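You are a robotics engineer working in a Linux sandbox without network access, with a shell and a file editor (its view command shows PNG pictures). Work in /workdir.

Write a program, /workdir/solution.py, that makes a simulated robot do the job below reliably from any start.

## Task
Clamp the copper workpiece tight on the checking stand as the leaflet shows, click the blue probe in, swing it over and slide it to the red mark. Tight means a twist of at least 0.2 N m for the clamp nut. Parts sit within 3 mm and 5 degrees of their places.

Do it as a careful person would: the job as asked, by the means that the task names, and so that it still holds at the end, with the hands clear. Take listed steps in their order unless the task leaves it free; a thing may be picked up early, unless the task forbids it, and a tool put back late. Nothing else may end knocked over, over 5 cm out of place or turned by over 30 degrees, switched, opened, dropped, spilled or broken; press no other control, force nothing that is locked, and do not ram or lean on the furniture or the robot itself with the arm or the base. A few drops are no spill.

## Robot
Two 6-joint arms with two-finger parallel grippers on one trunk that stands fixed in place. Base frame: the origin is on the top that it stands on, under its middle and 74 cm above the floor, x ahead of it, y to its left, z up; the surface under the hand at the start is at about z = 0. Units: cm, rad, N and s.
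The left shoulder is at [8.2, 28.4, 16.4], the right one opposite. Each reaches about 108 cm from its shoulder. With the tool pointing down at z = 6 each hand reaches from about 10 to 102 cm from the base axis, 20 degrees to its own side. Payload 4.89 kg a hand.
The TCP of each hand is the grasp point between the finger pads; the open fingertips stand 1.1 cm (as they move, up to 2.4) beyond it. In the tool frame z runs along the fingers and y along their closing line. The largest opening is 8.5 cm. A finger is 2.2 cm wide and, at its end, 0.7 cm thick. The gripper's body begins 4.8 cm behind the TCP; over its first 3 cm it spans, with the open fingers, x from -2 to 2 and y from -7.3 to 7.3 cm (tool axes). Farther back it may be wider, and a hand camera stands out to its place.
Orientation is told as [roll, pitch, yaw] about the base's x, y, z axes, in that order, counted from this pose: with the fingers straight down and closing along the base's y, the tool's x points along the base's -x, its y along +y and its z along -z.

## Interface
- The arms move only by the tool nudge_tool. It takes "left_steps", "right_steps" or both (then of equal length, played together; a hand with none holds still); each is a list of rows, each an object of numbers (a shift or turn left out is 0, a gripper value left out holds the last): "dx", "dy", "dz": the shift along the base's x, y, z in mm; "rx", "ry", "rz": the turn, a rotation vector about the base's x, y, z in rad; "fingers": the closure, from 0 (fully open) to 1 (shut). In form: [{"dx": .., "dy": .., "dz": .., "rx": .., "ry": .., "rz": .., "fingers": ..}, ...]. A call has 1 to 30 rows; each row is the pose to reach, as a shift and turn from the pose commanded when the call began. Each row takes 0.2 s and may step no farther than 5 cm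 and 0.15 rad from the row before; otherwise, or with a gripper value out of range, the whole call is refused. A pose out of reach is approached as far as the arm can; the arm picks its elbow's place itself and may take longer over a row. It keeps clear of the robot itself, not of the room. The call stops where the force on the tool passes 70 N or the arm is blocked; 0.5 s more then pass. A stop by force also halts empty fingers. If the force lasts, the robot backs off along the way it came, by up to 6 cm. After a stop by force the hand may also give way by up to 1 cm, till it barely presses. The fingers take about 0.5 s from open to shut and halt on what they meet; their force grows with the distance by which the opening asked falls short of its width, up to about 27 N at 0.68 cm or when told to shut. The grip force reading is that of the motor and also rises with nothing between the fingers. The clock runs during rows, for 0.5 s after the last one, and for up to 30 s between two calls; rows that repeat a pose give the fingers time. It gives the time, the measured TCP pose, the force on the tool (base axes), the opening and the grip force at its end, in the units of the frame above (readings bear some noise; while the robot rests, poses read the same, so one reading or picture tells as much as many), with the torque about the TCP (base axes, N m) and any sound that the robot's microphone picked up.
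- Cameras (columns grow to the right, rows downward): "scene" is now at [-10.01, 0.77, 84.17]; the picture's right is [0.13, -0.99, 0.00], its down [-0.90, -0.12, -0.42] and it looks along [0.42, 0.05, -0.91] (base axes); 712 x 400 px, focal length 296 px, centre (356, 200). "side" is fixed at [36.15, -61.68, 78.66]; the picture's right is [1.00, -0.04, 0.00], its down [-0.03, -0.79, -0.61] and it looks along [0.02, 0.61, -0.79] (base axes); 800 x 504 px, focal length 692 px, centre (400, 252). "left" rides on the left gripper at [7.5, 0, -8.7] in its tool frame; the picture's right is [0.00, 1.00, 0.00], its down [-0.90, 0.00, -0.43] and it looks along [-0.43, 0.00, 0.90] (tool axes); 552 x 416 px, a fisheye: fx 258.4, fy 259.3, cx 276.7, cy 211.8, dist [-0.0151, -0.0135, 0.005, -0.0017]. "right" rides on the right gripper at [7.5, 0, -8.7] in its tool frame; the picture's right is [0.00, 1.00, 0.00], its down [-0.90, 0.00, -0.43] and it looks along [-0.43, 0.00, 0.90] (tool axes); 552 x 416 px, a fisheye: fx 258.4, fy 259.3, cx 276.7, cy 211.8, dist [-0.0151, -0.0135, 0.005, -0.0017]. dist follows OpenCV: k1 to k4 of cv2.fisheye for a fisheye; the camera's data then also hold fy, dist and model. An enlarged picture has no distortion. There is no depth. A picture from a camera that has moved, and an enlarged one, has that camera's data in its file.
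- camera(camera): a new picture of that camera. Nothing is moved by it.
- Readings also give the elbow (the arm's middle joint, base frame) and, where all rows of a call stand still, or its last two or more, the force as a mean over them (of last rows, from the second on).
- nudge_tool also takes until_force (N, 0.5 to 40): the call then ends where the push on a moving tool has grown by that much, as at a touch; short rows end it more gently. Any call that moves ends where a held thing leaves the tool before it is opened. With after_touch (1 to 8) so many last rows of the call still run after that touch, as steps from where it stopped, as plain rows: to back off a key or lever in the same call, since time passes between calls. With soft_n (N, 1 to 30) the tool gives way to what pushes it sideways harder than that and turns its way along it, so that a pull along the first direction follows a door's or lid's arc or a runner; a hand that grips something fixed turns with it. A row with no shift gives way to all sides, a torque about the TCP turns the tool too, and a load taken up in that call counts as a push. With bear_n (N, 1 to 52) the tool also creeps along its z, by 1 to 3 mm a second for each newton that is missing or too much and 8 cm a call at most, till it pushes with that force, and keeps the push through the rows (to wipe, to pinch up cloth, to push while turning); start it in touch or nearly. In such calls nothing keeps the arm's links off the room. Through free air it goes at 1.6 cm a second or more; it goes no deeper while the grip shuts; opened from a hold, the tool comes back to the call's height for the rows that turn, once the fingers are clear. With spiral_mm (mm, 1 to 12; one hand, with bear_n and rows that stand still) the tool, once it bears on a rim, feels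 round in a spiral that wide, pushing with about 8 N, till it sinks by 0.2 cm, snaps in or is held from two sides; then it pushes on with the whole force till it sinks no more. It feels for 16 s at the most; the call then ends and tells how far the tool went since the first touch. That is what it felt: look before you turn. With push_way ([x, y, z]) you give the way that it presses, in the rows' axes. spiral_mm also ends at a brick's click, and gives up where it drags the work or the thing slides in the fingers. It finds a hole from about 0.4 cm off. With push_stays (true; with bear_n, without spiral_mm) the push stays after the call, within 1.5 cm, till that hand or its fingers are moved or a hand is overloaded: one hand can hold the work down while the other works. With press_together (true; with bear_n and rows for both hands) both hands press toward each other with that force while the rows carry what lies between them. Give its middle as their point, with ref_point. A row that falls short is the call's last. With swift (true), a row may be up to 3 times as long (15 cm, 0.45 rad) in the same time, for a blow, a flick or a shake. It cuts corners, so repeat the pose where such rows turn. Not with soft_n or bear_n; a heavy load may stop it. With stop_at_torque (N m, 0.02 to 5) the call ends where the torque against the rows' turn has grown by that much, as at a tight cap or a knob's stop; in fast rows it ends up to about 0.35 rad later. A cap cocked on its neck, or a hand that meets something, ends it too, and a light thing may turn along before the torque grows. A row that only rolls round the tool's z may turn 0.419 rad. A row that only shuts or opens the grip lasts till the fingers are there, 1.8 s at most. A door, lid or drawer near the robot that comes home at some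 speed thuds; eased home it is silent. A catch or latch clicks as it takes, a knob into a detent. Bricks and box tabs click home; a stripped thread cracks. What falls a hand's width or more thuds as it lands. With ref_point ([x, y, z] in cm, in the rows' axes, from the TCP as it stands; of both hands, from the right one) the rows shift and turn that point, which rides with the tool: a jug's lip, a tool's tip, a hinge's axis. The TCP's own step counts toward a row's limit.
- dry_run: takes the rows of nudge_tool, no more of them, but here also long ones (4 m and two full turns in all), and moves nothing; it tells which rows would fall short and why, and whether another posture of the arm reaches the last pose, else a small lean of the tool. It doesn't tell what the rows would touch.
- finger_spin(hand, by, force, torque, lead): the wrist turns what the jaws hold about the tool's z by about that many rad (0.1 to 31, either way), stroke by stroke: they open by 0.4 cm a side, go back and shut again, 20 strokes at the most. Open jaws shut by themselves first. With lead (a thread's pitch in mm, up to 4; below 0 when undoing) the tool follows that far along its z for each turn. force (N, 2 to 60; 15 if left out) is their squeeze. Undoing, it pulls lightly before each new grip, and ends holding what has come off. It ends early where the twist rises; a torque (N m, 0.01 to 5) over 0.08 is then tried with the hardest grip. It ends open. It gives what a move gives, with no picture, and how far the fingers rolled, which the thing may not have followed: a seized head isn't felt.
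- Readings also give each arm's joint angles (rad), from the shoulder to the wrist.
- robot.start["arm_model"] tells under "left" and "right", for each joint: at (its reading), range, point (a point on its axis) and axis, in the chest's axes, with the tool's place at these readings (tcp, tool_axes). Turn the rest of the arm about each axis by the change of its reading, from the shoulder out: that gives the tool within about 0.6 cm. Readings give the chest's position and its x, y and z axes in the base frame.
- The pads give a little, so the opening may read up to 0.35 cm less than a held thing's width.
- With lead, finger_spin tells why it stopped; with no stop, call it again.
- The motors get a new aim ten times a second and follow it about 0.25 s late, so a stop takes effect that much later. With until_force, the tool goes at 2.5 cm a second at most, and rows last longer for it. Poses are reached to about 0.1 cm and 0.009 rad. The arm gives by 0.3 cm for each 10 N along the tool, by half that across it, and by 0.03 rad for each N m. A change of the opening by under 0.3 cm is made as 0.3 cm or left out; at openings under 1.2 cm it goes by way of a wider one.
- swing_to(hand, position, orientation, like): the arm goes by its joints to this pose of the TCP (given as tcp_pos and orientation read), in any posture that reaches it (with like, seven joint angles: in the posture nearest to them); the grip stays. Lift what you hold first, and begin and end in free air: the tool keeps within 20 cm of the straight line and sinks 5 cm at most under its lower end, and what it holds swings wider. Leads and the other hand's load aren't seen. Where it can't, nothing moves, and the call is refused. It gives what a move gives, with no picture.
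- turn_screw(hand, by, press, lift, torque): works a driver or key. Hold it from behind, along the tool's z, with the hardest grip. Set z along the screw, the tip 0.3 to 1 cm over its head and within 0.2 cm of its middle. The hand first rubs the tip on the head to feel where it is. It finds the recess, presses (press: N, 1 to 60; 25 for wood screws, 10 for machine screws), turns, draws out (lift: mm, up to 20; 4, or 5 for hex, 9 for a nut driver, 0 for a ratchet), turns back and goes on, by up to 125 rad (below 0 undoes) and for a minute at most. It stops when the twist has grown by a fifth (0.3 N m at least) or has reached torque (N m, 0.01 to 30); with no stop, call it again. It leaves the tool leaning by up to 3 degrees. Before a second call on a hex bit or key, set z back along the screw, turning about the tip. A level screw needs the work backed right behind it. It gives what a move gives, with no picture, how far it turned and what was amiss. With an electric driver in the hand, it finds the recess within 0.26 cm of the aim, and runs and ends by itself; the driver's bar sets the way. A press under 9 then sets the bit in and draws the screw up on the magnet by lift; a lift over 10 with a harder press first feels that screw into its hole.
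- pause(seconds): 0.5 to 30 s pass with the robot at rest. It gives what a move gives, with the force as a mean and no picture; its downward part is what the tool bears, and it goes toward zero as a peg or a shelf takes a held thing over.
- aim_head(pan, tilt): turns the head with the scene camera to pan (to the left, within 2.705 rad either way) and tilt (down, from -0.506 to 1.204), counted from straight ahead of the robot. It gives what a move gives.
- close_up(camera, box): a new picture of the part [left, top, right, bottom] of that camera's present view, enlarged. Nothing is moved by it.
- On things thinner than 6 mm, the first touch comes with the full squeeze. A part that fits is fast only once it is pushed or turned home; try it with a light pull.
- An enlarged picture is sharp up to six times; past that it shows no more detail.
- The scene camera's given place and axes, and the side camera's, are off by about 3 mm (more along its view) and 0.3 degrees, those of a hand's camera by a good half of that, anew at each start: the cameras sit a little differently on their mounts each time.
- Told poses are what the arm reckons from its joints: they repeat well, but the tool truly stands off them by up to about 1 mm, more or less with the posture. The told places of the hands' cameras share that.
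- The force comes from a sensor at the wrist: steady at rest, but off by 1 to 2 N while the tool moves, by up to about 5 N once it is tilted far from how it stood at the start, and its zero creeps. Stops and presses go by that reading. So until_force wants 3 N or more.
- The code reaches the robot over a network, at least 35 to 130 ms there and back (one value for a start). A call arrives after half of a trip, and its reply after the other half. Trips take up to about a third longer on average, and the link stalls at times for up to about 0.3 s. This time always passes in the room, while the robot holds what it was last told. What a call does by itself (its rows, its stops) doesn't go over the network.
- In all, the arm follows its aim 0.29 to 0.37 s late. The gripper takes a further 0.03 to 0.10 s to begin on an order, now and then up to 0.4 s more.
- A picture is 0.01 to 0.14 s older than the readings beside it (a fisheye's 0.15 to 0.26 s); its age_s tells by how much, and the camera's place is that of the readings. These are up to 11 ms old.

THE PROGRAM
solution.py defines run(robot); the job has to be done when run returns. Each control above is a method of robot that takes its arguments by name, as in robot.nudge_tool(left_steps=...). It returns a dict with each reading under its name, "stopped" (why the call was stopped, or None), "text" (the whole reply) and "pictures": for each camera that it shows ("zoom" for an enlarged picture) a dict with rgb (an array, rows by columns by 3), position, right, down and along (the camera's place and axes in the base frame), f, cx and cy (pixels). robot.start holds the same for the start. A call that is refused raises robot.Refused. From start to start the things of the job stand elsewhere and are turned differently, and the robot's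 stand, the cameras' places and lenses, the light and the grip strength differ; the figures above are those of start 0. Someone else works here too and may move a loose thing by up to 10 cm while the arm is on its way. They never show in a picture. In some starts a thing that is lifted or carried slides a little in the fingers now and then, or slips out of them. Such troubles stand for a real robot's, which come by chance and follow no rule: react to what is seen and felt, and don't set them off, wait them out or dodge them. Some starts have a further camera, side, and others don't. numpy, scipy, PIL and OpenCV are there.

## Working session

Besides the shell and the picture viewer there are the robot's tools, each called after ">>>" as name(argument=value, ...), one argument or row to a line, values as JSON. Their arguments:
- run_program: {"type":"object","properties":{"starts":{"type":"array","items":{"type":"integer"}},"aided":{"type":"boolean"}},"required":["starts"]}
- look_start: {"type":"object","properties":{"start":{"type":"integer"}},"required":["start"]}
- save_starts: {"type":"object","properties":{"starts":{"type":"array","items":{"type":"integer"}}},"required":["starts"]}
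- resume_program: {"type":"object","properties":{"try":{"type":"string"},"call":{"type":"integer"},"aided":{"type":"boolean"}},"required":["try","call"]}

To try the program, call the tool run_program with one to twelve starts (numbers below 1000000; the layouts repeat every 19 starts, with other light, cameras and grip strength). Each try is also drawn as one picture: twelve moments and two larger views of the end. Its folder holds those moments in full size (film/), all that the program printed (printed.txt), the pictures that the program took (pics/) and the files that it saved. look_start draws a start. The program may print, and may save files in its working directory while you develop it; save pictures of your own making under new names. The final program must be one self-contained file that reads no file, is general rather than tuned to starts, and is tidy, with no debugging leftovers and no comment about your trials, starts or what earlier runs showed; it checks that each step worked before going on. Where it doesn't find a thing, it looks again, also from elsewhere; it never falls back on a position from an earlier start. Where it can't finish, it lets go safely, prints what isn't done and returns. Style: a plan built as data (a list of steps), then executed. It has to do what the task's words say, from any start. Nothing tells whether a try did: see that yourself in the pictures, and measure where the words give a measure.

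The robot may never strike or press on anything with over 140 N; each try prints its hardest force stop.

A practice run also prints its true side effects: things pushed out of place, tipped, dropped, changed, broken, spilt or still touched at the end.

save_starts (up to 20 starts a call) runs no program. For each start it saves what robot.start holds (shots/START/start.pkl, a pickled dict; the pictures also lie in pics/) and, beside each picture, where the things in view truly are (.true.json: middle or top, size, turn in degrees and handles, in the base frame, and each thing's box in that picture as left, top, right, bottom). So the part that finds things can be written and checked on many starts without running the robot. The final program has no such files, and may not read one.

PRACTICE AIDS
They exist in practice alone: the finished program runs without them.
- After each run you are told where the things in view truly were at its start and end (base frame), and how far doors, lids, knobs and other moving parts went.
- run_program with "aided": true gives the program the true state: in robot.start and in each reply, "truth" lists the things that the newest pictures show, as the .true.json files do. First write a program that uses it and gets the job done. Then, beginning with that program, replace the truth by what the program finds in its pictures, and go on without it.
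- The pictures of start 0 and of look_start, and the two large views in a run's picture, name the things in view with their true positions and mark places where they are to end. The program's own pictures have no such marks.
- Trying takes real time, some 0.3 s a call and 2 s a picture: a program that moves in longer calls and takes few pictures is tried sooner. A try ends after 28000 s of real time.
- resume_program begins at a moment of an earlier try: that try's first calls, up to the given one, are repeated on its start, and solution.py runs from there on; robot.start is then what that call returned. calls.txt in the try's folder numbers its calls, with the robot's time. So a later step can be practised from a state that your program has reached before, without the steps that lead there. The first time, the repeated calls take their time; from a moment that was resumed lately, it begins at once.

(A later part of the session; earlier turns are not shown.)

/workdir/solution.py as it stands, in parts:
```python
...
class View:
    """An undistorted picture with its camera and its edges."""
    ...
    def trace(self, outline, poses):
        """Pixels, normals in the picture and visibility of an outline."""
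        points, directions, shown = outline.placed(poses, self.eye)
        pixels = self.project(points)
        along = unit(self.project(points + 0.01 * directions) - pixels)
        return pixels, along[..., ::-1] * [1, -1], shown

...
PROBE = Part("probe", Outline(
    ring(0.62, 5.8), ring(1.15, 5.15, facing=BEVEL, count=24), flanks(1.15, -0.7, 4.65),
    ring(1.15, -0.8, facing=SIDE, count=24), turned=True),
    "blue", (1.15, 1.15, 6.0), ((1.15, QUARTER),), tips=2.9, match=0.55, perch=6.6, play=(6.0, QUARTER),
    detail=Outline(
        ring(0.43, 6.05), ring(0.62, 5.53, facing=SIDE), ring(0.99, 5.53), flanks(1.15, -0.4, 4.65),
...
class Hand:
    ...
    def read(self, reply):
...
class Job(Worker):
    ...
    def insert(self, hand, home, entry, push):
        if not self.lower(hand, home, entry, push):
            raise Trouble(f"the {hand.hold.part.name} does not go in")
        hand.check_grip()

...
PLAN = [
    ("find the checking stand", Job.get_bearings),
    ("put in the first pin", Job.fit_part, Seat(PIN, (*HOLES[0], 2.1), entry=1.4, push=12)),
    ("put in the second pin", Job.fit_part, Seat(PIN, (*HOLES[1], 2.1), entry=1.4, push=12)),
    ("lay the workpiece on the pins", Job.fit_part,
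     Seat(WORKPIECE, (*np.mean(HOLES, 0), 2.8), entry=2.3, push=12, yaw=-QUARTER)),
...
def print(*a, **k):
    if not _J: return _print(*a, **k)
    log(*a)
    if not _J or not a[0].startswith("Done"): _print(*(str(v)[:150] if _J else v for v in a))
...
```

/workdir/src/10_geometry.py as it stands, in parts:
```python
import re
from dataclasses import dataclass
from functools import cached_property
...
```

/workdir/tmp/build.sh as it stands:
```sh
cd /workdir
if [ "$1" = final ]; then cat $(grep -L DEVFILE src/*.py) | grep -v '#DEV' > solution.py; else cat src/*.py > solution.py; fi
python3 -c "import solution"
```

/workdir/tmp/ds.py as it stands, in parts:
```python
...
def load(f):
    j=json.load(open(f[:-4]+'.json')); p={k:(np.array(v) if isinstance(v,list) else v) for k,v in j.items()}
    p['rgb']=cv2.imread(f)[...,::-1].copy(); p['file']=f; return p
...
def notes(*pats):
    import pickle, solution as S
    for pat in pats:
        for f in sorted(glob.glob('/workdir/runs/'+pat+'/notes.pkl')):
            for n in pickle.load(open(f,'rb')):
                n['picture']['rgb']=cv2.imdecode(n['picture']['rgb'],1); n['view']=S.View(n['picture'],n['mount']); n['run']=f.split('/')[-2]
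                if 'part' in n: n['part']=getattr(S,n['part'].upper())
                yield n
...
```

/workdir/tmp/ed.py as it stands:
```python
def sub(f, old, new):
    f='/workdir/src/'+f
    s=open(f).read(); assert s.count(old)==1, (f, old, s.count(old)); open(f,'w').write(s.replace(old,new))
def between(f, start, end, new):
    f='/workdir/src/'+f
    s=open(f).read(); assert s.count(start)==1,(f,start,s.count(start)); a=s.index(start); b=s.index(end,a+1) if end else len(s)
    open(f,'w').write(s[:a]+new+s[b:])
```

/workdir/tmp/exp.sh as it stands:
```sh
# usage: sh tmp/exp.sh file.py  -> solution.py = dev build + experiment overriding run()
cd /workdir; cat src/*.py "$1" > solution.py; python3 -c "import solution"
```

```bash
cd /workdir; cat src/45_bench.py src/50_hand.py
```

```text
# --------------------------------------------------------------- the bench

ORIGIN = pose_of((0, 0, 0))
TABLE = block(ORIGIN, (-30, 150), (-150, 150), (-5, 0))
TRUNK = [post(ORIGIN, (0, 0), 5.6, 0, 7), block(ORIGIN, (-13, 7.5), (-2.9, 2.9), (7, 9.6)),
         block(ORIGIN, (-13, 1.5), (-2.5, 2.5), (7, 30)),
         *(post(ORIGIN, (6, y), 12.5, 0, 5) for y in (-42, 42))]


def count_near(notes, part, places, reach):
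    """How many of these (part, pose) notes on a part lie within reach of each place."""
    return sum(np.linalg.norm(places[..., :3] - pose[:3], axis=-1) < reach
               for other, pose in notes if other is part)


class Bench:
    """What is known of the things on the table."""

    def __init__(self):
        self.stand = self.leaflet = None
        self.swing = self.travel = 0.0
        self.wood, self.holder = [], []
        self.fitted = []    # (part, pose) of what has been put in place
        self.loose = {}     # for each part still needed, its likely (score, pose) pairs
        self.wanted = [WORKPIECE, PROBE, NUT, WASHER, PIN, PIN]
        self.lost_at = None     # where the part in hand was last known to be
        self.doubted = []   # (part, pose) where a closer look showed nothing
        self.missed = []    # (part, pose) where the fingers shut on nothing
        self.blocked = []   # grips on the way to which the fingers met something
        self.left_at = []   # (part, pose) of what has been set down

    def arm_frame(self, swing=None):
        pivot = moved(self.stand, (*PIVOT, 0))
        return pose_of(pivot[:3], pivot[3] + (self.swing if swing is None else swing))

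    def slide_frame(self):
        return moved(self.arm_frame(), (-self.travel, 0, 0))

    def fixtures(self):
        return [*TRUNK, *stand_solids(self.stand), leaflet_solid(self.leaflet),
                *swing_solids(self.arm_frame(), self.slide_frame())]

    def bounds(self):
        """The table, its ends that are not searched, and the wall behind the leaflet."""
        return [TABLE, *(block(ORIGIN, (20, 150), ys, (0, 10)) for ys in ((-150, -41), (50, 150))),
                block(ORIGIN, (self.leaflet[0] + 19, 150), (-150, 150), (0, 150))]

    def parts(self, but_kind=None):
        """The (part, pose) of everything fitted, and of the likeliest loose parts."""
        return self.fitted + [(part, pose) for part, found in self.loose.items() if part is not but_kind
                              for score, pose in found[:self.wanted.count(part)] if score > part.match]

    def solids(self, but=None):
        """Everything that a hand has to keep clear of, but the part at that pose."""
        kept = [solid for part, pose in self.parts() for solid in part.solids(pose)
                if but is None or np.linalg.norm(pose[:3] - but[:3]) > 0.95]
        return self.bounds() + self.fixtures() + self.wood + self.holder + kept

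    def find_fixtures(self, view):
        """Look for the stand and the leaflet; tells whether both show."""
        plate = seeds(view, "slate", AREA, PLATE_TOP, 0.6, 3.5)
        score, stand = find_fixture(view, STAND, plate, around(np.pi, 0.07), 0.35)
        if score < 0.5:
            return False
        behind = level_grid(stand[:2] + np.array([[-2, -25], [26, 25]]), 0, 0.7)
        score, self.leaflet = find_fixture(view, LEAFLET, behind, around(0.35, 0.035), 0.5)
        self.stand = pose_of(stand[:3], wrapped(stand[3]))
        return score > 0.6

    def find_swing_arm(self, view):
        """The (score, frame) of the swing arm."""
        frames = np.array([self.arm_frame(angle) for angle in np.arange(-0.1, 1.6, 0.01)])
        frame = frames[view.score(SWING_ARM, frames, 0.15).argmax()]
        return polished(view, SWING_ARM, frame, [0.1, 0.1, 0, 0.03, 0], 0.12)

    def rank(self, part, found):
        """Keep those of these places of a part that are worth a closer look, the best first."""
        scores = np.array([score - 0.3 * count_near(self.doubted, part, pose, 1.2) for score, pose in found])
        ranked = best_apart(np.array([pose for _, pose in found]), scores, 1.5, 5)
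        self.loose[part] = [(score, pose) for score, pose in ranked if score > part.match - 0.14]

    def floors(self, part):
        """The level tops on which a part may come to lie."""
        slabs = [other.solids(pose)[0] for other, pose in self.parts(part) if other is WORKPIECE]
        flat = [wood for wood in self.wood if not any(wood.is_under(tall.pose[:3]) for tall in self.holder)]
        return [TABLE, stand_solids(self.stand)[0], *flat, *slabs]

    def floor_under(self, part, pose):
        return max(floor.top() for floor in self.floors(part)
                   if floor is TABLE or floor.is_under(pose[:3]) and floor.top() < pose[2])

    def stances(self, part, floors):
        """The ways (floor, height of its middle, pitch) in which a part may rest, likeliest first."""
        perches = [(wood, part.perch, 0) for wood in self.wood if part.perch]
        return [perches] + [[(floor, floor.top() + z, pitch) for floor in floors] for z, pitch in part.rests]

    def search(self, part, views, stances, area=AREA):
        """Likely (score, pose) pairs of a part that rests in one of these ways."""
        solids = self.fixtures() + self.wood
        solids += [solid for other, pose in self.parts(part) for solid in other.solids(pose)]
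        return [pair for view in views for floor, z, pitch in stances
                for pair in find_part(view, part, floor, z, pitch, area,
                                      [solid for solid in solids if solid.top() > floor.top() + 0.1])]

    def search_all(self, part, view, area):
        """Likely (score, pose) pairs of a part, however it rests."""
        return self.search(part, [view], sum(self.stances(part, self.floors(part)), []), area)

    def find_loose(self, overview, tiles):
        """Look for everything that is not in place yet."""
        self.loose = {}
        self.wood = [Solid(pose, (*half, 1.6)) for pose, half in find_wood(overview)]
        for part in dict.fromkeys(self.wanted):
            found = []
            for stances in self.stances(part, [TABLE]):
                found += self.search(part, [overview] if part is WORKPIECE else tiles, stances)
                self.rank(part, found)
                if sum(part.is_sure(score) for score, _ in self.loose[part]) >= self.wanted.count(part):
                    break
        for part, pose in self.parts():
            if part is PROBE and not pose[4] and part in self.wanted:
                self.holder = [post(at_height(pose, 0), (0, 0), 3.2, 0, 4.6)]
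            for wood in self.wood:
                if part is WASHER and wood.is_under(pose[:3]):
                    wood.half = (*wood.half[:2], 1.1)

    def replace(self, part, old, new):
        """Note that a loose part is no longer at one pose, or is now at another."""
        kept = [(score, pose) for score, pose in self.loose.get(part, [])
                if old is None or np.linalg.norm(pose[:2] - old[:2]) > 1.5]
        self.loose[part] = kept if new is None else [(1.0, new)] + kept

    def note_fitted(self, part, pose):
        self.fitted.append((part, pose))
        self.wanted.remove(part)

    def place_of(self, part):
        return next(pose for other, pose in self.fitted if other is part)

    def set_swing(self, swing, travel):
        """Note the arm's angle and the slide's travel; a fitted probe rides along."""
        self.swing, self.travel = swing, travel
        for part, pose in self.fitted:
            if part is PROBE:
                pose[:2] = point_on(self.slide_frame(), (*SOCKET, 0))[:2]

    def follow_socket(self, place):
        """Note the arm's angle and the slide's travel that bring the socket to this place."""
        x, y, _ = (place[:3] - self.arm_frame(0)[:3]) @ axes_of(self.stand)
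        out = np.sqrt(x ** 2 + y ** 2 - SOCKET[1] ** 2)
        self.set_swing(wrapped(np.arctan2(y, x) - np.arctan2(SOCKET[1], -out)), out + SOCKET[0])

    def doubt(self, part, pose):
        self.doubted.append((part, pose))
        self.replace(part, pose, None)


# ---------------------------------------------------------------- the hands

class Trouble(Exception):
    """Something that the job needs could not be done."""


@dataclass
class Hold:
    """A part between the fingers, with its pose in the hand's axes.

    The flat pads leave that pose no yaw but none or half a turn.
    """
    part: Part
    local: np.ndarray
    span: float

    @classmethod
    def between(cls, hand_pose, part, pose):
        flip = np.pi * (part.has_heading(pose) and np.cos(pose[3] - hand_pose[3]) < 0)
        offset = (pose[:3] - hand_pose[:3]) @ axes_of(hand_pose) * [1, 0, 1]
        lean = pose[4] - np.cos(flip) * hand_pose[4]
        local = pose_of(offset, flip, wrapped(lean, np.pi * (2 - part.two_ended)))
        return cls(part, local, part.spans(pose, hand_pose))

    def is_straight(self):
        """Whether the part stands well enough along the fingers to be fitted."""
        return (abs(self.local[[0, 4]]) < self.part.play).all()

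    def pivoted(self, pitch):
        """The part's pose, if it has turned to that pitch about the spot where it is pinched."""
        pinch, flip = -1.7 * UP, self.local[3]
        turned = pose_of(pinch, 0, (pitch - self.local[4]) * np.cos(flip))
        return pose_of(point_on(turned, self.local[:3] - pinch), flip, pitch)

    def seen_in(self, view, hand_pose):
        """The part's pose in the fingers as a view shows it: it may have sunk, or even turned."""
        outline = self.part.detail or self.part.outline

        def best(trials, grain, toll):
            strays = np.linalg.norm((trials - self.pivoted(trials[0, 4]))[:, [0, 2]], axis=1)
            return best_of(zip(view.score(outline, carried(hand_pose, trials), grain) - toll * strays, trials))

        def fitted(start, spread, grains, toll):
            local = fit(lambda v: [(view, outline, carried(hand_pose, v))], start, spread, grains)
            return best(local[None], 0.03, toll)

        unmoved, down = grid(self.local, x=around(0.09, 0.03), y=around(0.18, 0.03)), -UP @ axes_of(hand_pose)
        gripped = self.balls()[:, 2].max() + finger_reach(self.span)
        dropped = np.vstack([shifted(unmoved, drop * down) for drop in np.arange(0, max(gripped, 0.1), 0.05)])
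        score, sunk = fitted(best(dropped, 0.035, 0)[1], [0.05, 0.05, 0.15, 0, 0.005], (0.035, 0.03), 0)
        shifts = dict(x=around(1, 0.1), y=[0, sunk[1]], z=around(1.2, 0.1))
        trials = [best(grid(self.pivoted(pitch), **shifts), 0.06, 0.16)
                  for pitch in self.local[4] + around(0.6, 0.03)]
        trials.sort(key=lambda pair: -pair[0])
        rival, askew = best_of(fitted(start, [0.3, 0.05, 0.3, 0, 0.1], (0.07, 0.05, 0.03), 0.16)
                               for _, start in trials[:8])
        differs = np.linalg.norm((askew - sunk) * [0.4, 0, 0.4, 0, max(self.part.half)]) > 0.2
        log("hold", self.part.name, self.local, "sunk", score, sunk - self.local, "askew", rival, askew - self.local, differs)  #DEV
        return (askew if differs and rival > 1.18 * score else sunk) * [1, 0, 1, 1, 1]

    def hand_poses(self, seat):
        """The poses of the hand that hold the part in that seat."""
        flip, lean = self.local[3:]
        yaws = seat[3] - flip + (ANY_YAW if self.part.outline.turned else LAPS)
        if self.part.outline.turned:
            seat = pose_of(seat[:3], seat[3], np.copysign(seat[4], lean))
        poses = with_yaws(seat[None, :3], yaws, np.cos(flip) * wrapped(seat[4] - lean))
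        return moved(poses, -self.local[:3])

    def hand_pose(self, seat, yaw):
        """That one of them which is turned most nearly to this yaw."""
        poses = self.hand_poses(seat)
        return poses[abs(poses[:, 3] - yaw).argmin()]

    def balls(self):
        spans = [np.linspace(-half, half, int(half) + 2) for half in self.part.half]
        points = np.stack(np.meshgrid(*spans), -1).reshape(-1, 3)
        return np.pad(point_on(self.local, points), ((0, 0), (0, 1)))


def carried(hand_pose, local):
    """The pose of a held part in the base frame, or of each in an array of them."""
    angles = local[..., 3:] + hand_pose[3:] * np.cos(local[..., 3:4] * [0, 1])
    return np.concatenate([point_on(hand_pose, local[..., :3]), angles], -1)


class Hand:
    """One arm with its gripper and camera."""

    CAMERA = np.array([-7.5, 0, 8.7])
    CAMERA_AXES = np.array([[0, 1, 0], [0.903, 0, 0.43], [0.43, 0, -0.903]])
    GIVE = np.array([0.015, 0.015, 0.03])   # cm for each newton

    def __init__(self, robot, name, sounds):
        self.robot, self.name, self.sounds = robot, name, sounds
        self.side = 1 if name == "left" else -1
        self.lens = robot.start["pictures"][name]
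        self.base = np.add(robot.start["arm_model"][name]["point"][0], robot.start["chest position"])
        self.mount = np.zeros(6)
        self.stand = None   # the stand's pose as this hand sees it
        self.hold = None
        self.way_out = UP   # the direction from which it has come to its place
        self.way_back = []  # its last route, reversed
        self.read(robot.start)

    def read(self, reply):
        def reading(key):
            return np.array(reply[f"{self.name}_{key}"])

        self.stopped, self.text = reply["stopped"], reply["text"]
        self.sounds += re.findall(r"\w+", " ".join(re.findall(r"heard: (.*)", self.text)))
        self.force, self.width = reading("contact_force"), float(reading("grip_width"))
        self.axes = Rotation.from_euler("xyz", reading("orientation")).as_matrix()
        joints = reading("joint angles")
        wound = self.side * (joints[6] - joints[0])
        yaw = wound + wrapped(np.arctan2(-self.axes[0, 1], self.axes[1, 1]) - wound)
        self.pose = pose_of(reading("tcp_pos"), yaw, np.arctan2(-self.axes[2, 0], self.axes[2, 2]))

    def heading(self, poses):
        """The direction in which the arm points when the hand is at these poses."""
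        out = poses[:, :3] + 24.2 * axes_of(poses)[..., 2] - self.base
        aside = np.arcsin(np.minimum(13.4 / np.hypot(out[:, 0], out[:, 1]), 1))
        return np.arctan2(out[:, 1], out[:, 0]) + self.side * aside

    def balls(self, poses, width, loaded=False):
        """The gripper, the three wrist joints and maybe the load at each pose."""
        local = gripper_balls(width)
        if loaded and self.hold:
            local = np.vstack([local, self.hold.balls()])
        axes, heading = axes_of(poses), self.heading(poses)
        across = np.stack([-np.sin(heading), np.cos(heading), 0 * heading], 1)
        third = poses[:, :3] + 24.2 * axes[..., 2]
        second = third - 10 * unit(np.cross(across, axes[..., 2]))
        wrist = np.stack([third, second, second + self.side * 12.7 * across], 1)
        centres = np.hstack([poses[:, None, :3] + local[:, :3] @ axes.transpose(0, 2, 1), wrist])
        radii = np.broadcast_to([*local[:, 3], 6.5, 6.5, 6.5], centres.shape[:2])
        return np.dstack([centres, radii])

    def rows_to(self, poses):
        turns = Rotation.from_matrix(axes_of(poses) @ self.axes.T).as_rotvec()
        long_way = turns[:, 2] * (poses[:, 3] - self.pose[3]) < -0.5
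        turns[long_way] -= 2 * np.pi * unit(turns[long_way])
        return [dict(zip(("dx", "dy", "dz", "rx", "ry", "rz"), row.tolist()))
                for row in np.hstack([10 * (poses[:, :3] - self.pose[:3]), turns])]

    def nudge(self, rows, **options):
        self.read(self.robot.nudge_tool(**{self.name + "_steps": rows}, **options))

    def dry_run(self, path):
        rows = self.rows_to(subdivided([self.pose, *path], 40, 1.2))
        return self.robot.dry_run(**{self.name + "_steps": rows})["text"]

    def can_follow(self, path):
        return "every row is in reach" in self.dry_run(path)

    def may_reach(self, pose):
        return "no clear posture" not in self.dry_run([pose])

    def follow(self, path, step=None, **options):
        """Move through these poses; tells whether the hand got to the end."""
        step = step or (2.5 if self.hold else 4.0)
        return self.play(subdivided([self.pose, *path], step, 0.032 * max(step, 2)), **options)

    def play(self, poses, **options):
        for first in range(0, len(poses), 20):
            leg = poses[first:first + 20]
            self.nudge(self.rows_to(leg), **options)
            miss = abs(self.pose - leg[-1])
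            if self.stopped or miss[:3].max() > 0.6 or miss[3:].max() > 0.05:
                return False
        return True

    def settle(self, pose):
        """Go to a pose nearby, in free air, and get there exactly."""
        for _ in range(4):
            miss = abs(self.pose - pose)
            if miss[:3].max() < 0.025 and miss[3:].max() < 0.003:
                break
            self.follow([pose], 1.0, until_force=15)
            if self.stopped:
                raise Trouble(f"the {self.name} hand has met something")

    def feel(self, pose, force=4.0, step=0.3):
        """Move gently toward a pose, stopping at a touch; tells how far it fell short."""
        self.follow([pose], step, until_force=force)
        return np.linalg.norm(self.pose[:3] - pose[:3])

    def press(self, force, **options):
        self.nudge([{}] * 8, bear_n=force, push_way=[0, 0, -1], **options)

    def bear_down(self, force, low_enough):
        """Press for as long as the hand keeps sinking."""
        for _ in range(6):
            level = self.pose[2]
            self.press(force)
            if not low_enough < self.pose[2] < level - 0.25:
                break

    def ease(self, free_force):
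        """Give way to whatever pushes harder than it did in free air."""
        for _ in range(3):
            push = self.force - free_force
            if np.linalg.norm(push) < 2.5:
                break
            self.follow([shifted(self.pose, push * self.GIVE)])

    def open_to(self, width):
        self.nudge([{"fingers": float(np.clip(1 - width / OPEN, 0, 1))}])

    def shut(self):
        self.open_to(0)
        self.wait()

    def spin(self, angle, squeeze, torque):
        """Screw on what is between the fingers; tells the twist that stopped it, if any."""
        self.read(self.robot.finger_spin(hand=self.name, by=angle, force=squeeze, torque=torque,
                                         lead=THREAD_LEAD))
        log("spin text", [l for l in self.text.split("\n") if not l.startswith(("left", "right", "chest", "clock", "head"))], truth(NUT), self.pose[2])  #DEV
        slipped = re.search(r"at about ([\d.]+) N m", self.text)
        return float(slipped[1]) if slipped else torque * ("rose to the torque" in self.text)

    def spans(self, width):
        return abs(self.width - width) < 0.45

    def check_grip(self):
        if not self.spans(self.hold.span):
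            raise Trouble(f"the {self.hold.part.name} has slipped in the fingers")

    def wait(self):
        self.read(self.robot.pause(seconds=0.5))

    def look(self, point, radius):
        """An enlarged picture of what lies within that radius of a point."""
        self.wait()
        lens = self.lens
        ray = self.CAMERA_AXES @ ((point - self.pose[:3]) @ self.axes - self.CAMERA)
        angle = np.arctan2(np.hypot(*ray[:2]), ray[2])
        bent = angle * np.polyval([*lens["dist"][::-1], 1], angle ** 2)
        middle = np.array([lens["cx"], lens["cy"]]) + lens["f"] * bent * unit(ray[:2])
        reach = lens["f"] * np.arctan(radius / np.linalg.norm(ray))
        return enlarged(self.robot, self.name, lens, middle - reach, middle + reach, self.mount)


def enlarged(robot, camera, picture, low, high, mount):
    """A new view of the part of a camera's picture between two corners."""
    size = np.array(np.shape(picture["rgb"])[1::-1])
    box = np.concatenate([np.clip(low, 0, size - 20), np.clip(high, 20, size)]).astype(int)
    return View(robot.close_up(camera=camera, box=box.tolist())["pictures"]["zoom"], mount)


def head_views(robot, mount, areas):
    """An enlarged picture of each of these areas of the table, from the head."""
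    robot.aim_head(pan=0.0, tilt=1.1)
    robot.pause(seconds=0.5)
    whole = View(robot.camera(camera="scene")["pictures"]["scene"])
    corners = [whole.project(np.array([(x, y, 1) for x in area[:, 0] for y in area[:, 1]])) for area in areas]
    return [enlarged(robot, "scene", whole.picture, box.min(0), box.max(0), mount) for box in corners]
```

```bash
cd /workdir; python3 - <<'E'
import sys; sys.path.insert(0,'tmp')
from ed import *
sub('10_geometry.py','import re\n','''"""Clamp the workpiece on the checking stand, and set the probe to the red mark.

The parts are found by their outlines, first with the head's camera and then from
close by with a hand's. The steps are listed in PLAN, at the end of the file.
"""

import re
''')
E
sh tmp/build.sh final; python3 - <<'E'
import ast,re,collections
src=open('/workdir/solution.py').read()
t=ast.parse(src)
defs=[]
for n in ast.walk(t):
    if isinstance(n,(ast.FunctionDef,ast.ClassDef)): defs.append(n.name)
for n in t.body:
    if isinstance(n,ast.Assign):
        for x in ast.walk(n.targets[0]):
            if isinstance(x,ast.Name): defs.append(x.id)
    if isinstance(n,(ast.Import,ast.ImportFrom)):
        for a in n.names: defs.append(a.asname or a.name)
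uses=collections.Counter()
for n in ast.walk(t):
    if isinstance(n,ast.Name) and isinstance(n.ctx,ast.Load): uses[n.id]+=1
    if isinstance(n,ast.Attribute) and isinstance(n.ctx,ast.Load): uses[n.attr]+=1
print('unused defs',[d for d in defs if not uses[d] and not d.startswith('__')])
attrs={n.attr for n in ast.walk(t) if isinstance(n,ast.Attribute) and isinstance(n.ctx,ast.Store)}
print('unused attrs',[a for a in attrs if not uses[a]])
for f in ast.walk(t):
    if isinstance(f,ast.FunctionDef):
        st={n.id for n in ast.walk(f) if isinstance(n,ast.Name) and isinstance(n.ctx,ast.Store)}|{a.arg for a in f.args.args}
        ld={n.id for n in ast.walk(f) if isinstance(n,ast.Name) and isinstance(n.ctx,ast.Load)}
        u=st-ld-{'_','self'}
        if u: print(f.name,u)
import builtins
names={n.id for n in ast.walk(t) if isinstance(n,ast.Name) and isinstance(n.ctx,ast.Load)}
stored={n.id for n in ast.walk(t) if isinstance(n,ast.Name) and isinstance(n.ctx,ast.Store)}|{a.arg for n in ast.walk(t) if isinstance(n,ast.arguments) for a in n.args+n.kwonlyargs+([n.vararg] if n.vararg else [])+([n.kwarg] if n.kwarg else [])}|set(defs)|{n.name for n in ast.walk(t) if isinstance(n,ast.ExceptHandler)}
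print('undefined',names-stored-set(dir(builtins)))
print(len(src.split('\n')),'lines; longest',max(map(len,src.split('\n'))), [i for i,l in enumerate(src.split('\n')) if len(l)>110])
print(re.findall(r'.*(?:\blog\(|\bnote\(|truth|DEV|open\(|pickle).*',src))
E
sh tmp/exp.sh tmp/x_slip.py
```

```text
unused defs ['run']
unused attrs []
undefined set()
1849 lines; longest 111 [909]
[]
```

>>> run_program(
  starts=[62,67,68,69],
)

```text
start 62: the program ran to its end; ended at 2513 s after 1348 calls; force stops 0; side effects: none; picture: runs/063_start62/film.png
truly, at the start (base frame, cm): locating pin middle [36.0, 34.3, 1.5], turned 78.0 degrees; locating pin middle [27.8, 26.8, 1.5], turned -104.0 degrees; copper test workpiece middle [17.7, 6.1, 0.8], turned -111.0 degrees; clamp washer middle [39.5, 15.5, 2.1], turned -90.0 degrees; clamp nut middle [47.2, 17.9, 0.8], turned 7.0 degrees; gauging probe middle [22.0, -18.0, 6.6], turned -90.0 degrees; probe leaflet middle [52.8, -12.8, 13.3], turned -96.0 degrees; swing arm middle [37.3, -10.3, 8.0], turned to 80.0 degrees (shut 0.0, open 80.0); probe slide middle [35.9, -11.8, 7.9], slid to 0.0 (shut 0.0, open 4.2); notebook middle [55.0, 40.0, 0.7], turned -84.0 degrees
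truly, at the end (base frame, cm): locating pin middle [28.0, 4.3, 2.1], turned -170.0 degrees; locating pin middle [28.0, -5.3, 2.1], turned 135.0 degrees; copper test workpiece middle [28.0, -0.4, 2.8], turned -90.0 degrees; clamp washer middle [27.9, 1.1, 3.4], turned -96.0 degrees; clamp nut middle [28.0, 1.1, 4.3], turned -142.0 degrees; gauging probe middle [28.0, -2.7, 9.8], turned 68.0 degrees; probe leaflet middle [52.8, -12.8, 13.3], turned -96.0 degrees; swing arm middle [32.6, -5.1, 8.0], turned to 0.1 degrees (shut 0.0, open 80.0)
truly, parts that move: swing arm turns from 0 (shut) to 80 (open) degrees: 80 at the start, -0 to 80 on the way, 0.1 at the end; probe slide slides from 0 (shut) to 42 (open) mm: 0 at the start, 0 to 28.2 on the way, 28.2 at the end
Setback while trying to put in the first pin: dropped for a test.
Setback while trying to put in the first pin: dropped for a test.
Setback while trying to put in the first pin: the pin does not go in.
Setback while trying to lay the workpiece on the pins: the fingers did not get round the workpiece.
Setback while trying to lay the workpiece on the pins: dropped for a test.
Setback while trying to put the washer on the stud: dropped for a test.
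Setback while trying to screw the nut on: dropped for a test.
Setback while trying to screw the nut on: the nut cannot be held straight over its place.
Setback while trying to put the probe in its socket: dropped for a test.
Setback while trying to put the probe in its socket: the swing arm is not to be seen clearly.
The job is done.

start 67: the program crashed; ended at 2055 s after 1203 calls; force stops 0; side effects: none; picture: runs/063_start67/film.png
truly, at the start (base frame, cm): locating pin middle [16.8, -8.7, 1.5], turned 10.0 degrees; locating pin middle [22.1, 11.3, 1.5], turned 126.0 degrees; copper test workpiece middle [24.7, -10.0, 0.8], turned 78.0 degrees; clamp washer middle [44.5, 10.5, 2.1], turned -90.0 degrees; clamp nut middle [44.3, 5.4, 0.8], turned -70.0 degrees; gauging probe middle [27.0, -23.0, 6.6], turned -90.0 degrees; probe leaflet middle [59.2, -17.6, 13.3], turned -91.0 degrees; notebook middle [60.0, 35.0, 0.7], turned -84.0 degrees; probe slide middle [40.9, -16.8, 7.9], slid to 0.0 (shut 0.0, open 4.2); swing arm middle [42.3, -15.3, 8.0], turned to 80.0 degrees (shut 0.0, open 80.0); scrap tray middle [36.0, -45.8, 1.5], turned -90.0 degrees
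truly, at the end (base frame, cm): locating pin middle [33.0, -10.3, 2.1], turned 8.0 degrees; locating pin middle [33.0, -0.7, 2.1], turned 102.0 degrees; copper test workpiece middle [33.0, -5.4, 2.8], turned -90.0 degrees; clamp washer middle [33.0, -3.9, 3.4], turned 125.0 degrees; clamp nut middle [33.0, -3.9, 4.3], turned 127.0 degrees; gauging probe middle [43.8, -22.2, 1.2], turned -85.0 degrees; swing arm middle [42.3, -15.3, 8.0], turned to 80.0 degrees (shut 0.0, open 80.0); probe slide middle [40.9, -16.8, 7.9], slid to 0.0 (shut 0.0, open 4.2); probe leaflet middle [59.3, -17.6, 13.3], turned -91.0 degrees; scrap tray middle [36.0, -45.8, 1.5], turned -90.0 degrees; clogged element middle [41.0, -57.0, 2.8], turned -90.0 degrees; notebook middle [60.0, 35.0, 0.7], turned -84.0 degrees; new element middle [31.0, -57.0, 2.8], turned -90.0 degrees
truly, parts that move: probe slide slides from 0 (shut) to 42 (open) mm: 0 at the start, 0 to 0 on the way, 0 at the end; swing arm turns from 0 (shut) to 80 (open) degrees: 80 at the start, 80 to 80 on the way, 80 at the end
Setback while trying to put in the first pin: dropped for a test.
Setback while trying to put in the first pin: dropped for a test.
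Setback while trying to put in the second pin: the left hand was stopped on its way: stopped in row 14 (left hand): the held thing left the tool; the 
Setback while trying to put in the second pin: the left hand was stopped on its way: stopped in row 9 (left hand): the held thing left the tool; the c
Setback while trying to lay the workpiece on the pins: dropped for a test.
Setback while trying to put the washer on the stud: dropped for a test.
Setback while trying to screw the nut on: dropped for a test.
Setback while trying to put the probe in its socket: dropped for a test.
Setback while trying to put the probe in its socket: the probe is nowhere to be seen.
Traceback (most recent call last):
  File "solution.py", line 1948, in run
    _run(robot)
    ~~~~^^^^^^^
  File "solution.py", line 1876, in run
    if not attempt(job, *step):
           ~~~~~~~^^^^^^^^^^^^
  File "solution.py", line 1863, in attempt
    action(job, *arguments)
    ~~~~~~^^^^^^^^^^^^^^^^^
  File "solution.py", line 1706, in click_in
    hand, home = self.bring(PROBE, lambda _: seat.on(bench.slide_frame()), seat.entry + 3)
                 ~~~~~~~~~~^^^^^^^^^^^^^^^^^^^^^^^^^^^^^^^^^^^^^^^^^^^^^^^^^^^^^^^^^^^^^^^
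  File "solution.py", line 1587, in bring
    hand = self.pick_up(part)
  File "solution.py", line 1392, in pick_up
    hand, grip, pose = self.line_up(part)
                       ~~~~~~~~~~~~^^^^^^
  File "solution.py", line 1372, in line_up
    score, pose = self.locate(part)
                  ~~~~~~~~~~~^^^^^^
  File "solution.py", line 1283, in locate
    self.look_round(part, spot)
    ~~~~~~~~~~~~~~~^^^^^^^^^^^^
  File "solution.py", line 1952, in look_round
    if _left.count(None) > 30: raise SystemError("too long a search")
                               ^^^^^^^^^^^^^^^^^^^^^^^^^^^^^^^^^^^^^^
SystemError: too long a search

start 68: the program crashed; ended at 1466 s after 902 calls; force stops 0; side effects: none; picture: runs/063_start68/film.png
truly, at the start (base frame, cm): locating pin middle [25.0, 12.6, 1.5], turned -58.0 degrees; locating pin middle [34.3, 6.6, 1.5], turned -180.0 degrees; copper test workpiece middle [21.4, 24.6, 0.8], turned -65.0 degrees; clamp washer middle [44.5, 10.5, 2.1], turned -90.0 degrees; clamp nut middle [30.5, 7.4, 0.8], turned -81.0 degrees; gauging probe middle [27.0, -23.0, 6.6], turned -90.0 degrees; probe leaflet middle [61.0, -12.6, 13.3], turned -86.0 degrees; swing arm middle [42.3, -15.3, 8.0], turned to 80.0 degrees (shut 0.0, open 80.0); probe slide middle [40.9, -16.8, 7.9], slid to 0.0 (shut 0.0, open 4.2); notebook middle [60.0, 35.0, 0.7], turned -84.0 degrees
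truly, at the end (base frame, cm): locating pin middle [33.0, -10.3, 2.1], turned -40.0 degrees; locating pin middle [33.0, -0.7, 2.1], turned 169.0 degrees; copper test workpiece middle [33.0, -5.5, 2.8], turned -90.0 degrees; clamp washer middle [33.3, -3.1, 4.5], turned 114.0 degrees; clamp nut middle [30.5, 7.4, 0.8], turned -81.0 degrees; gauging probe middle [27.0, -23.0, 6.6], turned -90.0 degrees; swing arm middle [42.3, -15.3, 8.0], turned to 80.0 degrees (shut 0.0, open 80.0); probe slide middle [40.9, -16.8, 7.9], slid to 0.0 (shut 0.0, open 4.2); clogged element middle [41.0, -57.0, 2.8], turned -90.0 degrees; new element middle [31.0, -57.0, 2.8], turned -90.0 degrees; scrap tray middle [36.0, -45.8, 1.5], turned -90.0 degrees; probe leaflet middle [61.0, -12.6, 13.3], turned -86.0 degrees; filter leaflet middle [61.9, -72.0, 13.3], turned -90.0 degrees; notebook middle [60.0, 35.0, 0.7], turned -84.0 degrees
truly, parts that move: swing arm turns from 0 (shut) to 80 (open) degrees: 80 at the start, 80 to 80 on the way, 80 at the end; probe slide slides from 0 (shut) to 42 (open) mm: 0 at the start, 0 to 0 on the way, 0 at the end
Setback while trying to put in the first pin: dropped for a test.
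Setback while trying to put in the first pin: dropped for a test.
Setback while trying to lay the workpiece on the pins: dropped for a test.
Setback while trying to put the washer on the stud: dropped for a test.
Setback while trying to put the washer on the stud: the fingers did not get round the washer.
Setback while trying to put the washer on the stud: the washer is nowhere to be seen.
Traceback (most recent call last):
  File "solution.py", line 1948, in run
    _run(robot)
    ~~~~^^^^^^^
  File "solution.py", line 1876, in run
    if not attempt(job, *step):
           ~~~~~~~^^^^^^^^^^^^
  File "solution.py", line 1863, in attempt
    action(job, *arguments)
    ~~~~~~^^^^^^^^^^^^^^^^^
  File "solution.py", line 1641, in fit_part
    hand, home = self.bring(seat.part, lambda hand: seat.on(hand.stand), seat.entry + 2)
                 ~~~~~~~~~~^^^^^^^^^^^^^^^^^^^^^^^^^^^^^^^^^^^^^^^^^^^^^^^^^^^^^^^^^^^^^
  File "solution.py", line 1587, in bring
    hand = self.pick_up(part)
  File "solution.py", line 1392, in pick_up
    hand, grip, pose = self.line_up(part)
                       ~~~~~~~~~~~~^^^^^^
  File "solution.py", line 1372, in line_up
    score, pose = self.locate(part)
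                  ~~~~~~~~~~~^^^^^^
  File "solution.py", line 1283, in locate
    self.look_round(part, spot)
    ~~~~~~~~~~~~~~~^^^^^^^^^^^^
  File "solution.py", line 1952, in look_round
    if _left.count(None) > 30: raise SystemError("too long a search")
                               ^^^^^^^^^^^^^^^^^^^^^^^^^^^^^^^^^^^^^^
SystemError: too long a search

start 69: the program ran to its end; ended at 2048 s after 1231 calls; force stops 0; side effects: none; picture: runs/063_start69/film.png
truly, at the start (base frame, cm): locating pin middle [30.4, 18.8, 1.5], turned -64.0 degrees; locating pin middle [36.9, 9.6, 1.5], turned 30.0 degrees; copper test workpiece middle [25.5, -3.1, 0.8], turned -86.0 degrees; clamp washer middle [44.5, 10.5, 2.1], turned -90.0 degrees; clamp nut middle [17.8, 17.4, 0.8], turned -172.0 degrees; gauging probe middle [27.0, -23.0, 6.6], turned -90.0 degrees; probe leaflet middle [58.6, -1.0, 13.3], turned -86.0 degrees; swing arm middle [42.3, -15.3, 8.0], turned to 80.0 degrees (shut 0.0, open 80.0); probe slide middle [40.9, -16.8, 7.9], slid to 0.0 (shut 0.0, open 4.2); notebook middle [60.0, 35.0, 0.7], turned -84.0 degrees
truly, at the end (base frame, cm): locating pin middle [33.0, -0.7, 2.1], turned -173.0 degrees; locating pin middle [33.0, -10.3, 2.1], turned 31.0 degrees; copper test workpiece middle [32.9, -5.5, 2.8], turned -90.0 degrees; clamp washer middle [33.0, -3.8, 3.4], turned 29.0 degrees; clamp nut middle [33.0, -3.9, 4.3], turned 24.0 degrees; gauging probe middle [19.5, -9.7, 1.2], turned -46.0 degrees; probe slide middle [40.9, -16.8, 7.9], slid to -0.0 (shut 0.0, open 4.2); swing arm middle [42.3, -15.3, 8.0], turned to 80.0 degrees (shut 0.0, open 80.0); probe leaflet middle [58.6, -1.0, 13.3], turned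 -86.0 degrees
truly, parts that move: swing arm turns from 0 (shut) to 80 (open) degrees: 80 at the start, 80 to 80 on the way, 80 at the end; probe slide slides from 0 (shut) to 42 (open) mm: 0 at the start, 0 to 0 on the way, -0 at the end
Setback while trying to put in the first pin: dropped for a test.
Setback while trying to put in the second pin: dropped for a test.
Setback while trying to lay the workpiece on the pins: dropped for a test.
Setback while trying to put the washer on the stud: dropped for a test.
Setback while trying to screw the nut on: dropped for a test.
Setback while trying to put the probe in its socket: dropped for a test.
Setback while trying to put the probe in its socket: no hand gets at the probe.
Setback while trying to put the probe in its socket: no hand gets at the probe.
Setback while trying to put the probe in its socket: no hand gets at the probe.
Setback while trying to put the probe in its socket: no hand gets at the probe.
Not done: put the probe in its socket; see that the probe has clicked in; swing the probe over; slide the probe to the red mark; see that the probe is still in.
```

```bash
cd /workdir; grep -n -A60 "DROP probe" runs/063_start69/log.txt | cut -c1-200 | head -80
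```

```text
204:[857 1620] =========== DROP probe [ 37.54 -17.63  23.22   0.2   -0.  ] 9 12
205-[858 1622] HEARD nudge_tool ['heard: thud, thud']
206-[861 1625] Setback while trying to put the probe in its socket: dropped for a test.
207-[868 1632] seated probe 0.34 [-0.08 -0.08  0.1   0.    0.  ]
208-[872 1638] seated probe 0.15 [-0.03  0.02 -0.34  0.    0.  ]
209-[876 1647] seated probe 0.21 [-0.05  0.01  0.01  0.    0.  ]
210-[890 1659] survey probe [(0.51, [29.5, -17.1, 1.2, 2.1, 1.6]), (0.51, [27.2, -13.3, 1.2, -1.0, 1.6])]
211-[896 1670] approach right [ 42.78 -17.63  22.     0.     0.  ] room 10.0 cost 0.01 try 0
212-[898 1671] look round [ 37.53 -17.63   0.  ] [(0.59, [29.4, -16.9, 1.2, 2.1, 1.6]), (0.51, [27.2, -13.3, 1.2, -1.0, 1.6]), (0.5, [28.3, -15.0, 1.2, 2.1, 1.6])]
213-[899 1674] no approach right [ 29.37 -16.88   2.49  -4.18   0.  ] tries 0 room -0.04
214-[900 1675] no approach right [ 29.37 -16.88   2.49  -4.18   0.  ] tries 0 room 0.04
215-[904 1681] approach right [ 29.37 -16.88   2.49  -1.04   0.  ] room 0.09 cost 15.55 try 0
216-[906 1682] examine probe 0.64 [ 29.58 -17.22   1.15  -1.02   1.57] [ 0.21 -0.34  0.   -3.13  0.  ] []
217-[907 1685] no approach right [ 29.58 -17.22   2.49  -7.31   0.  ] tries 0 room -0.39
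218-[908 1686] no approach right [ 29.58 -17.22   2.49  -7.31   0.  ] tries 0 room -0.32
219-[909 1688] no approach right [ 29.58 -17.22   2.49  -7.31   0.  ] tries 0 room -0.26
220-[912 1694] no approach left [ 29.58 -17.22   2.49  -7.31   0.  ] tries 0 room -0.39
221-[913 1695] no approach left [ 29.58 -17.22   2.49  -7.31   0.  ] tries 0 room -0.32
222-[914 1697] no approach left [ 29.58 -17.22   2.49  -7.31   0.  ] tries 0 room -0.26
223-[915 1698] no approach right [ 27.24 -13.33   2.49  -7.31   0.  ] tries 0 room -0.41
224-[916 1699] no approach right [ 27.24 -13.33   2.49  -7.31   0.  ] tries 0 room -0.33
225-[917 1700] no approach right [ 27.24 -13.33   2.49  -7.31   0.  ] tries 0 room -0.27
226-[918 1701] no approach left [ 27.24 -13.33   2.49  -7.31   0.  ] tries 0 room -0.41
227-[919 1702] no approach left [ 27.24 -13.33   2.49  -7.31   0.  ] tries 0 room -0.33
228-[920 1703] no approach left [ 27.24 -13.33   2.49  -7.31   0.  ] tries 0 room -0.27
229-[921 1704] no approach right [ 28.27 -15.01   2.49  -4.18   0.  ] tries 0 room 0.02
230-[930 1713] approach right [ 26.2  -11.49   2.56   2.1    0.8 ] room 0.18 cost 2.89 try 1
231-[932 1714] examine probe 0.58 [ 29.09 -16.47   1.15  -1.02   1.57] [ 0.82 -1.46  0.   -3.13  0.  ] []
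232-[936 1721] approach right [ 29.09 -16.47   2.49   2.12   0.  ] room 0.32 cost 15.3 try 0
233-[938 1722] examine probe 0.9 [ 29.38 -16.91   1.15   2.1    1.57] [ 0.29 -0.44  0.    3.12  0.  ] []
234-[938 1722] no approach right [ 29.38 -16.91   2.49  -4.18   0.  ] tries 0 room -0.06
235-[939 1725] no approach right [ 29.38 -16.91   2.49  -4.18   0.  ] tries 0 room 0.02
236-[947 1731] examine probe 0.95 [ 29.38 -16.91   1.15   2.1    1.57] [-0.   -0.01  0.    0.    0.  ] []
237-[955 1744] gripped [ 29.39 -16.93   2.41   2.09  -0.  ] [ 0.01 -0.02 -0.08 -0.01 -0.  ] 2.28 [0.5 0.2 0.4] [0.0, 42.8]
238-[958 1748] hold probe [ 0.02  0.   -1.26  0.    1.57] sunk 0.68 [-0.13 -0.03 -0.23  0.   -0.01] askew 0.66 [-0.09 -0.02 -0.27  0.   -0.02] False
239-[958 1748] no approach right [ 40.84 -15.81   9.92  -2.6   -1.56] tries 0 room -0.95
240-[958 1748] no approach right [ 28.   -24.13   7.02  -4.    -1.56] tries 0 room -3.05
241-[962 1759] approach right [20.09 -9.92  2.94  0.77  0.01] room 0.88 cost 0.48 try 0
242-[964 1760] hold probe [-0.11 -0.   -1.49  0.    1.56] sunk 0.62 [ 0.    0.05 -0.01  0.   -0.01] askew 0.58 [-0.01  0.05 -0.    0.    0.02] False
243-[970 1772] touch [-0.06 -0.01 -0.17 -0.   -0.  ] [ 0.2 -0.1  1.6] True
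244-[971 1774] press [-0.05  0.01 -0.15 -0.    0.  ] [-0.7 -0.9  4.3] False
245-[972 1776] set down [ 19.94 -10.05   1.02   0.77   1.58] [-0.3 -0.7  0.6]
246-[978 1782] approach right [22.87 -7.22  2.56  0.77  0.8 ] room 0.57 cost 0.86 try 0
247-[980 1783] examine probe 0.6 [19.37 -9.74  1.15 -2.36  1.57] [-0.57  0.31  0.   -3.13  0.  ] []
248-[985 1788] approach right [19.37 -9.74  2.49  0.78  0.  ] room 0.46 cost 13.08 try 2
249-[987 1789] examine probe 0.64 [20.45 -8.72  1.15  0.77  1.57] [1.07 1.02 0.   3.13 0.  ] []
250-[990 1794] approach right [23.38 -5.89  2.56  0.77  0.8 ] room 0.57 cost 0.86 try 0
251-[992 1795] examine probe 0.65 [20.09 -9.05  1.15 -2.37  1.57] [-0.35 -0.33  0.   -3.13  0.  ] []
252-[997 1800] approach right [20.09 -9.05  2.49  0.77  0.  ] room 0.46 cost 13.07 try 2
253-[999 1802] examine probe 0.67 [20.45 -8.71  1.15  0.76  1.57] [0.36 0.33 0.   3.13 0.  ] []
254-[1002 1807] approach right [23.39 -5.89  2.56  0.76  0.8 ] room 0.57 cost 0.86 try 0
255-[1004 1808] examine probe 0.66 [20.07 -9.05  1.15 -2.37  1.57] [-0.38 -0.33  0.   -3.13  0.  ] []
256-[1009 1813] approach right [20.07 -9.05  2.49  0.77  0.  ] room 0.46 cost 13.07 try 2
257-[1011 1814] examine probe 0.69 [20.59 -8.55  1.15  0.76  1.57] [0.52 0.49 0.   3.13 0.  ] []
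258-[1014 1819] approach right [23.54 -5.74  2.56  0.76  0.8 ] room 0.57 cost 0.86 try 0
259-[1016 1820] examine probe 0.64 [20.12 -9.04  1.15 -2.37  1.57] [-0.48 -0.48  0.   -3.13  0.  ] []
260-[1021 1825] approach right [20.12 -9.04  2.49  0.77  0.  ] room 0.46 cost 13.08 try 2
261-[1023 1826] examine probe 0.7 [20.45 -8.72  1.15  0.77  1.57] [0.33 0.31 0.   3.13 0.  ] []
262-[1026 1831] approach right [23.38 -5.89  2.56  0.77  0.8 ] room 0.57 cost 0.86 try 0
263-[1028 1832] examine probe 0.66 [20.1  -9.04  1.15 -2.37  1.57] [-0.34 -0.32  0.   -3.13  0.  ] []
264-[1033 1837] approach right [20.1  -9.04  2.49  0.78  0.  ] room 0.46 cost 13.08 try 2
```

```bash
cd /workdir; grep -n -A32 "DROP washer" runs/063_start68/log.txt | cut -c1-200 | head -50; ls runs/063_start68/pics | tail -60 | head -30
```

```text
142:[580 975] =========== DROP washer [33.72 -3.11  8.6  -1.33  0.  ] 19 22
143-[584 980] Setback while trying to put the washer on the stud: dropped for a test.
144-[596 998] seated washer 0.09 [-0.03  0.05 -0.15  0.    0.  ]
145-[600 1003] seated washer 0.4 [-0.05  0.02 -0.19  0.    0.  ]
146-[604 1009] seated washer 0.06 [-0.03 -0.02 -0.2   0.    0.  ]
147-[618 1020] survey probe [(0.86, [27.1, -22.1, 6.6, 0.0, 0.0])] nut [(0.77, [30.6, 8.3, 0.8, 0.0, 0.0]), (0.42, [43.8, -17.0, 0.8, 0.0, 0.0])] washer [(0.49, [46.2, 3.3, 0.2, 0.0, 0.0])]
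148-[624 1040] approach right [38.97 -3.09 22.    0.    0.  ] room 11.63 cost 0.04 try 0
149-[626 1042] look round [33.72 -3.09  0.  ] [(0.49, [46.2, 3.3, 0.2, 0.0, 0.0])]
150-[633 1059] approach left [46.25  3.28  2.48 -2.4   0.  ] room 0.48 cost 2.25 try 0
151-[635 1060] examine washer 0.2 [45.88  2.07  0.2   0.    0.  ] [-0.36 -1.21  0.    0.    0.  ] []
152-[642 1076] approach right [46.56 -5.07 22.    0.    0.  ] room 11.48 cost 0.02 try 0
153-[644 1077] look round [41.31 -5.07  0.  ] [(0.54, [33.2, -3.4, 3.4, 0.0, 0.0])]
154-[648 1086] approach right [33.24 -3.41  5.68 -1.2   0.  ] room 0.48 cost 1.61 try 0
155-[650 1086] examine washer 0.52 [33.46 -3.83  3.4   0.    0.  ] [ 0.22 -0.42  0.    0.    0.  ] []
156-[658 1106] gripped [33.19 -3.79  5.75 -1.19 -0.  ] [-0.18 -0.12  0.07  0.01 -0.  ] 1.12 [-5.3 -2.4  1.1] [0.0, 28.0]
157-[660 1109] Setback while trying to put the washer on the stud: the fingers did not get round the washer.
158-[668 1119] seated washer 0.18 [ 0.02 -0.05  0.3   0.    0.  ]
159-[672 1124] seated washer 0.09 [0.   0.06 0.23 0.   0.  ]
160-[676 1130] seated washer 0.21 [-0.06 -0.03 -0.    0.    0.  ]
161-[690 1141] survey probe [(0.86, [27.1, -22.2, 6.6, 0.0, 0.0])] nut [(0.77, [30.6, 8.3, 0.8, 0.0, 0.0]), (0.41, [43.8, -17.0, 0.8, 0.0, 0.0])] washer []
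162-[696 1161] approach right [38.62 -3.67 22.    0.    0.  ] room 11.63 cost 0.04 try 0
163-[698 1162] look round [33.37 -3.67  0.  ] []
164-[706 1170] look round [33.37 -3.67  0.  ] []
165-[710 1176] approach right [22.62 -3.67 22.    0.    0.  ] room 10.93 cost 0.07 try 0
166-[712 1177] look round [17.37 -3.67  0.  ] []
167-[716 1183] approach right [ 38.62 -19.67  22.     0.     0.  ] room 9.99 cost 0.01 try 0
168-[718 1184] look round [ 33.37 -19.67   0.  ] []
169-[724 1195] approach left [38.62 12.33 22.    0.    0.  ] room 18.84 cost 0.02 try 0
170-[726 1196] look round [33.37 12.33  0.  ] []
171-[732 1210] approach right [54.62 -3.67 22.    0.    0.  ] room 5.17 cost 0.02 try 0
172-[734 1211] look round [49.37 -3.67  0.  ] []
173-[740 1223] approach left [54.62 12.33 22.    0.    0.  ] room 4.79 cost 0.01 try 0
174-[742 1224] look round [49.37 12.33  0.  ] []
771_zoom.json
771_zoom.png
779_zoom.json
779_zoom.png
788_zoom.json
788_zoom.png
796_zoom.json
796_zoom.png
802_zoom.json
802_zoom.png
810_zoom.json
810_zoom.png
816_zoom.json
816_zoom.png
824_zoom.json
824_zoom.png
833_zoom.json
833_zoom.png
843_zoom.json
843_zoom.png
851_zoom.json
851_zoom.png
859_zoom.json
859_zoom.png
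867_zoom.json
867_zoom.png
876_zoom.json
876_zoom.png
887_zoom.json
887_zoom.png
```

```bash
cd /workdir; cat > tmp/t_69.py <<'E'
import sys,pickle,numpy as np,cv2
sys.path.insert(0,'/workdir')
from solution import *
N=pickle.load(open('runs/063_start69/notes.pkl','rb'))
ims=[]
for n in N:
    if n['kind']=='examine' and n['part']=='probe' and n['call'] in (938,980,987,992,999,1004):
        pic=dict(n['picture']); pic['rgb']=cv2.imdecode(pic['rgb'],1)
        v=View(pic,n['mount'])
        im=np.ascontiguousarray(pic['rgb'][...,::-1])
        px,_,sh=v.trace(PROBE.outline,n['pose'][None])
        for p in px[0][sh[0]]: cv2.circle(im,tuple(int(a) for a in p),2,(0,255,0),-1)
        s=500/max(im.shape[:2]); im=cv2.resize(im,None,fx=s,fy=s)
        ims.append(np.pad(im,((0,500-im.shape[0]),(0,500-im.shape[1]),(0,0))))
        print(n['call'],n['pose'],n['hand'])
cv2.imwrite('tmp/m.png',np.vstack([np.hstack(ims[:3]),np.hstack(ims[3:6])]))
E
python3 tmp/t_69.py
```

```text
938 [ 29.38 -16.91   1.15   2.1    1.57] [ 29.13 -16.46   9.48   2.12  -0.  ]
980 [19.37 -9.74  1.15 -2.36  1.57] [26.47 -3.7   7.4   0.77  0.8 ]
987 [20.45 -8.72  1.15  0.77  1.57] [19.43 -9.73  9.52  0.78  0.  ]
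992 [20.09 -9.05  1.15 -2.37  1.57] [26.95 -2.38  7.43  0.78  0.8 ]
999 [20.45 -8.71  1.15  0.76  1.57] [20.1  -9.12  9.5   0.77  0.  ]
1004 [20.07 -9.05  1.15 -2.37  1.57] [26.95 -2.4   7.42  0.77  0.79]
```

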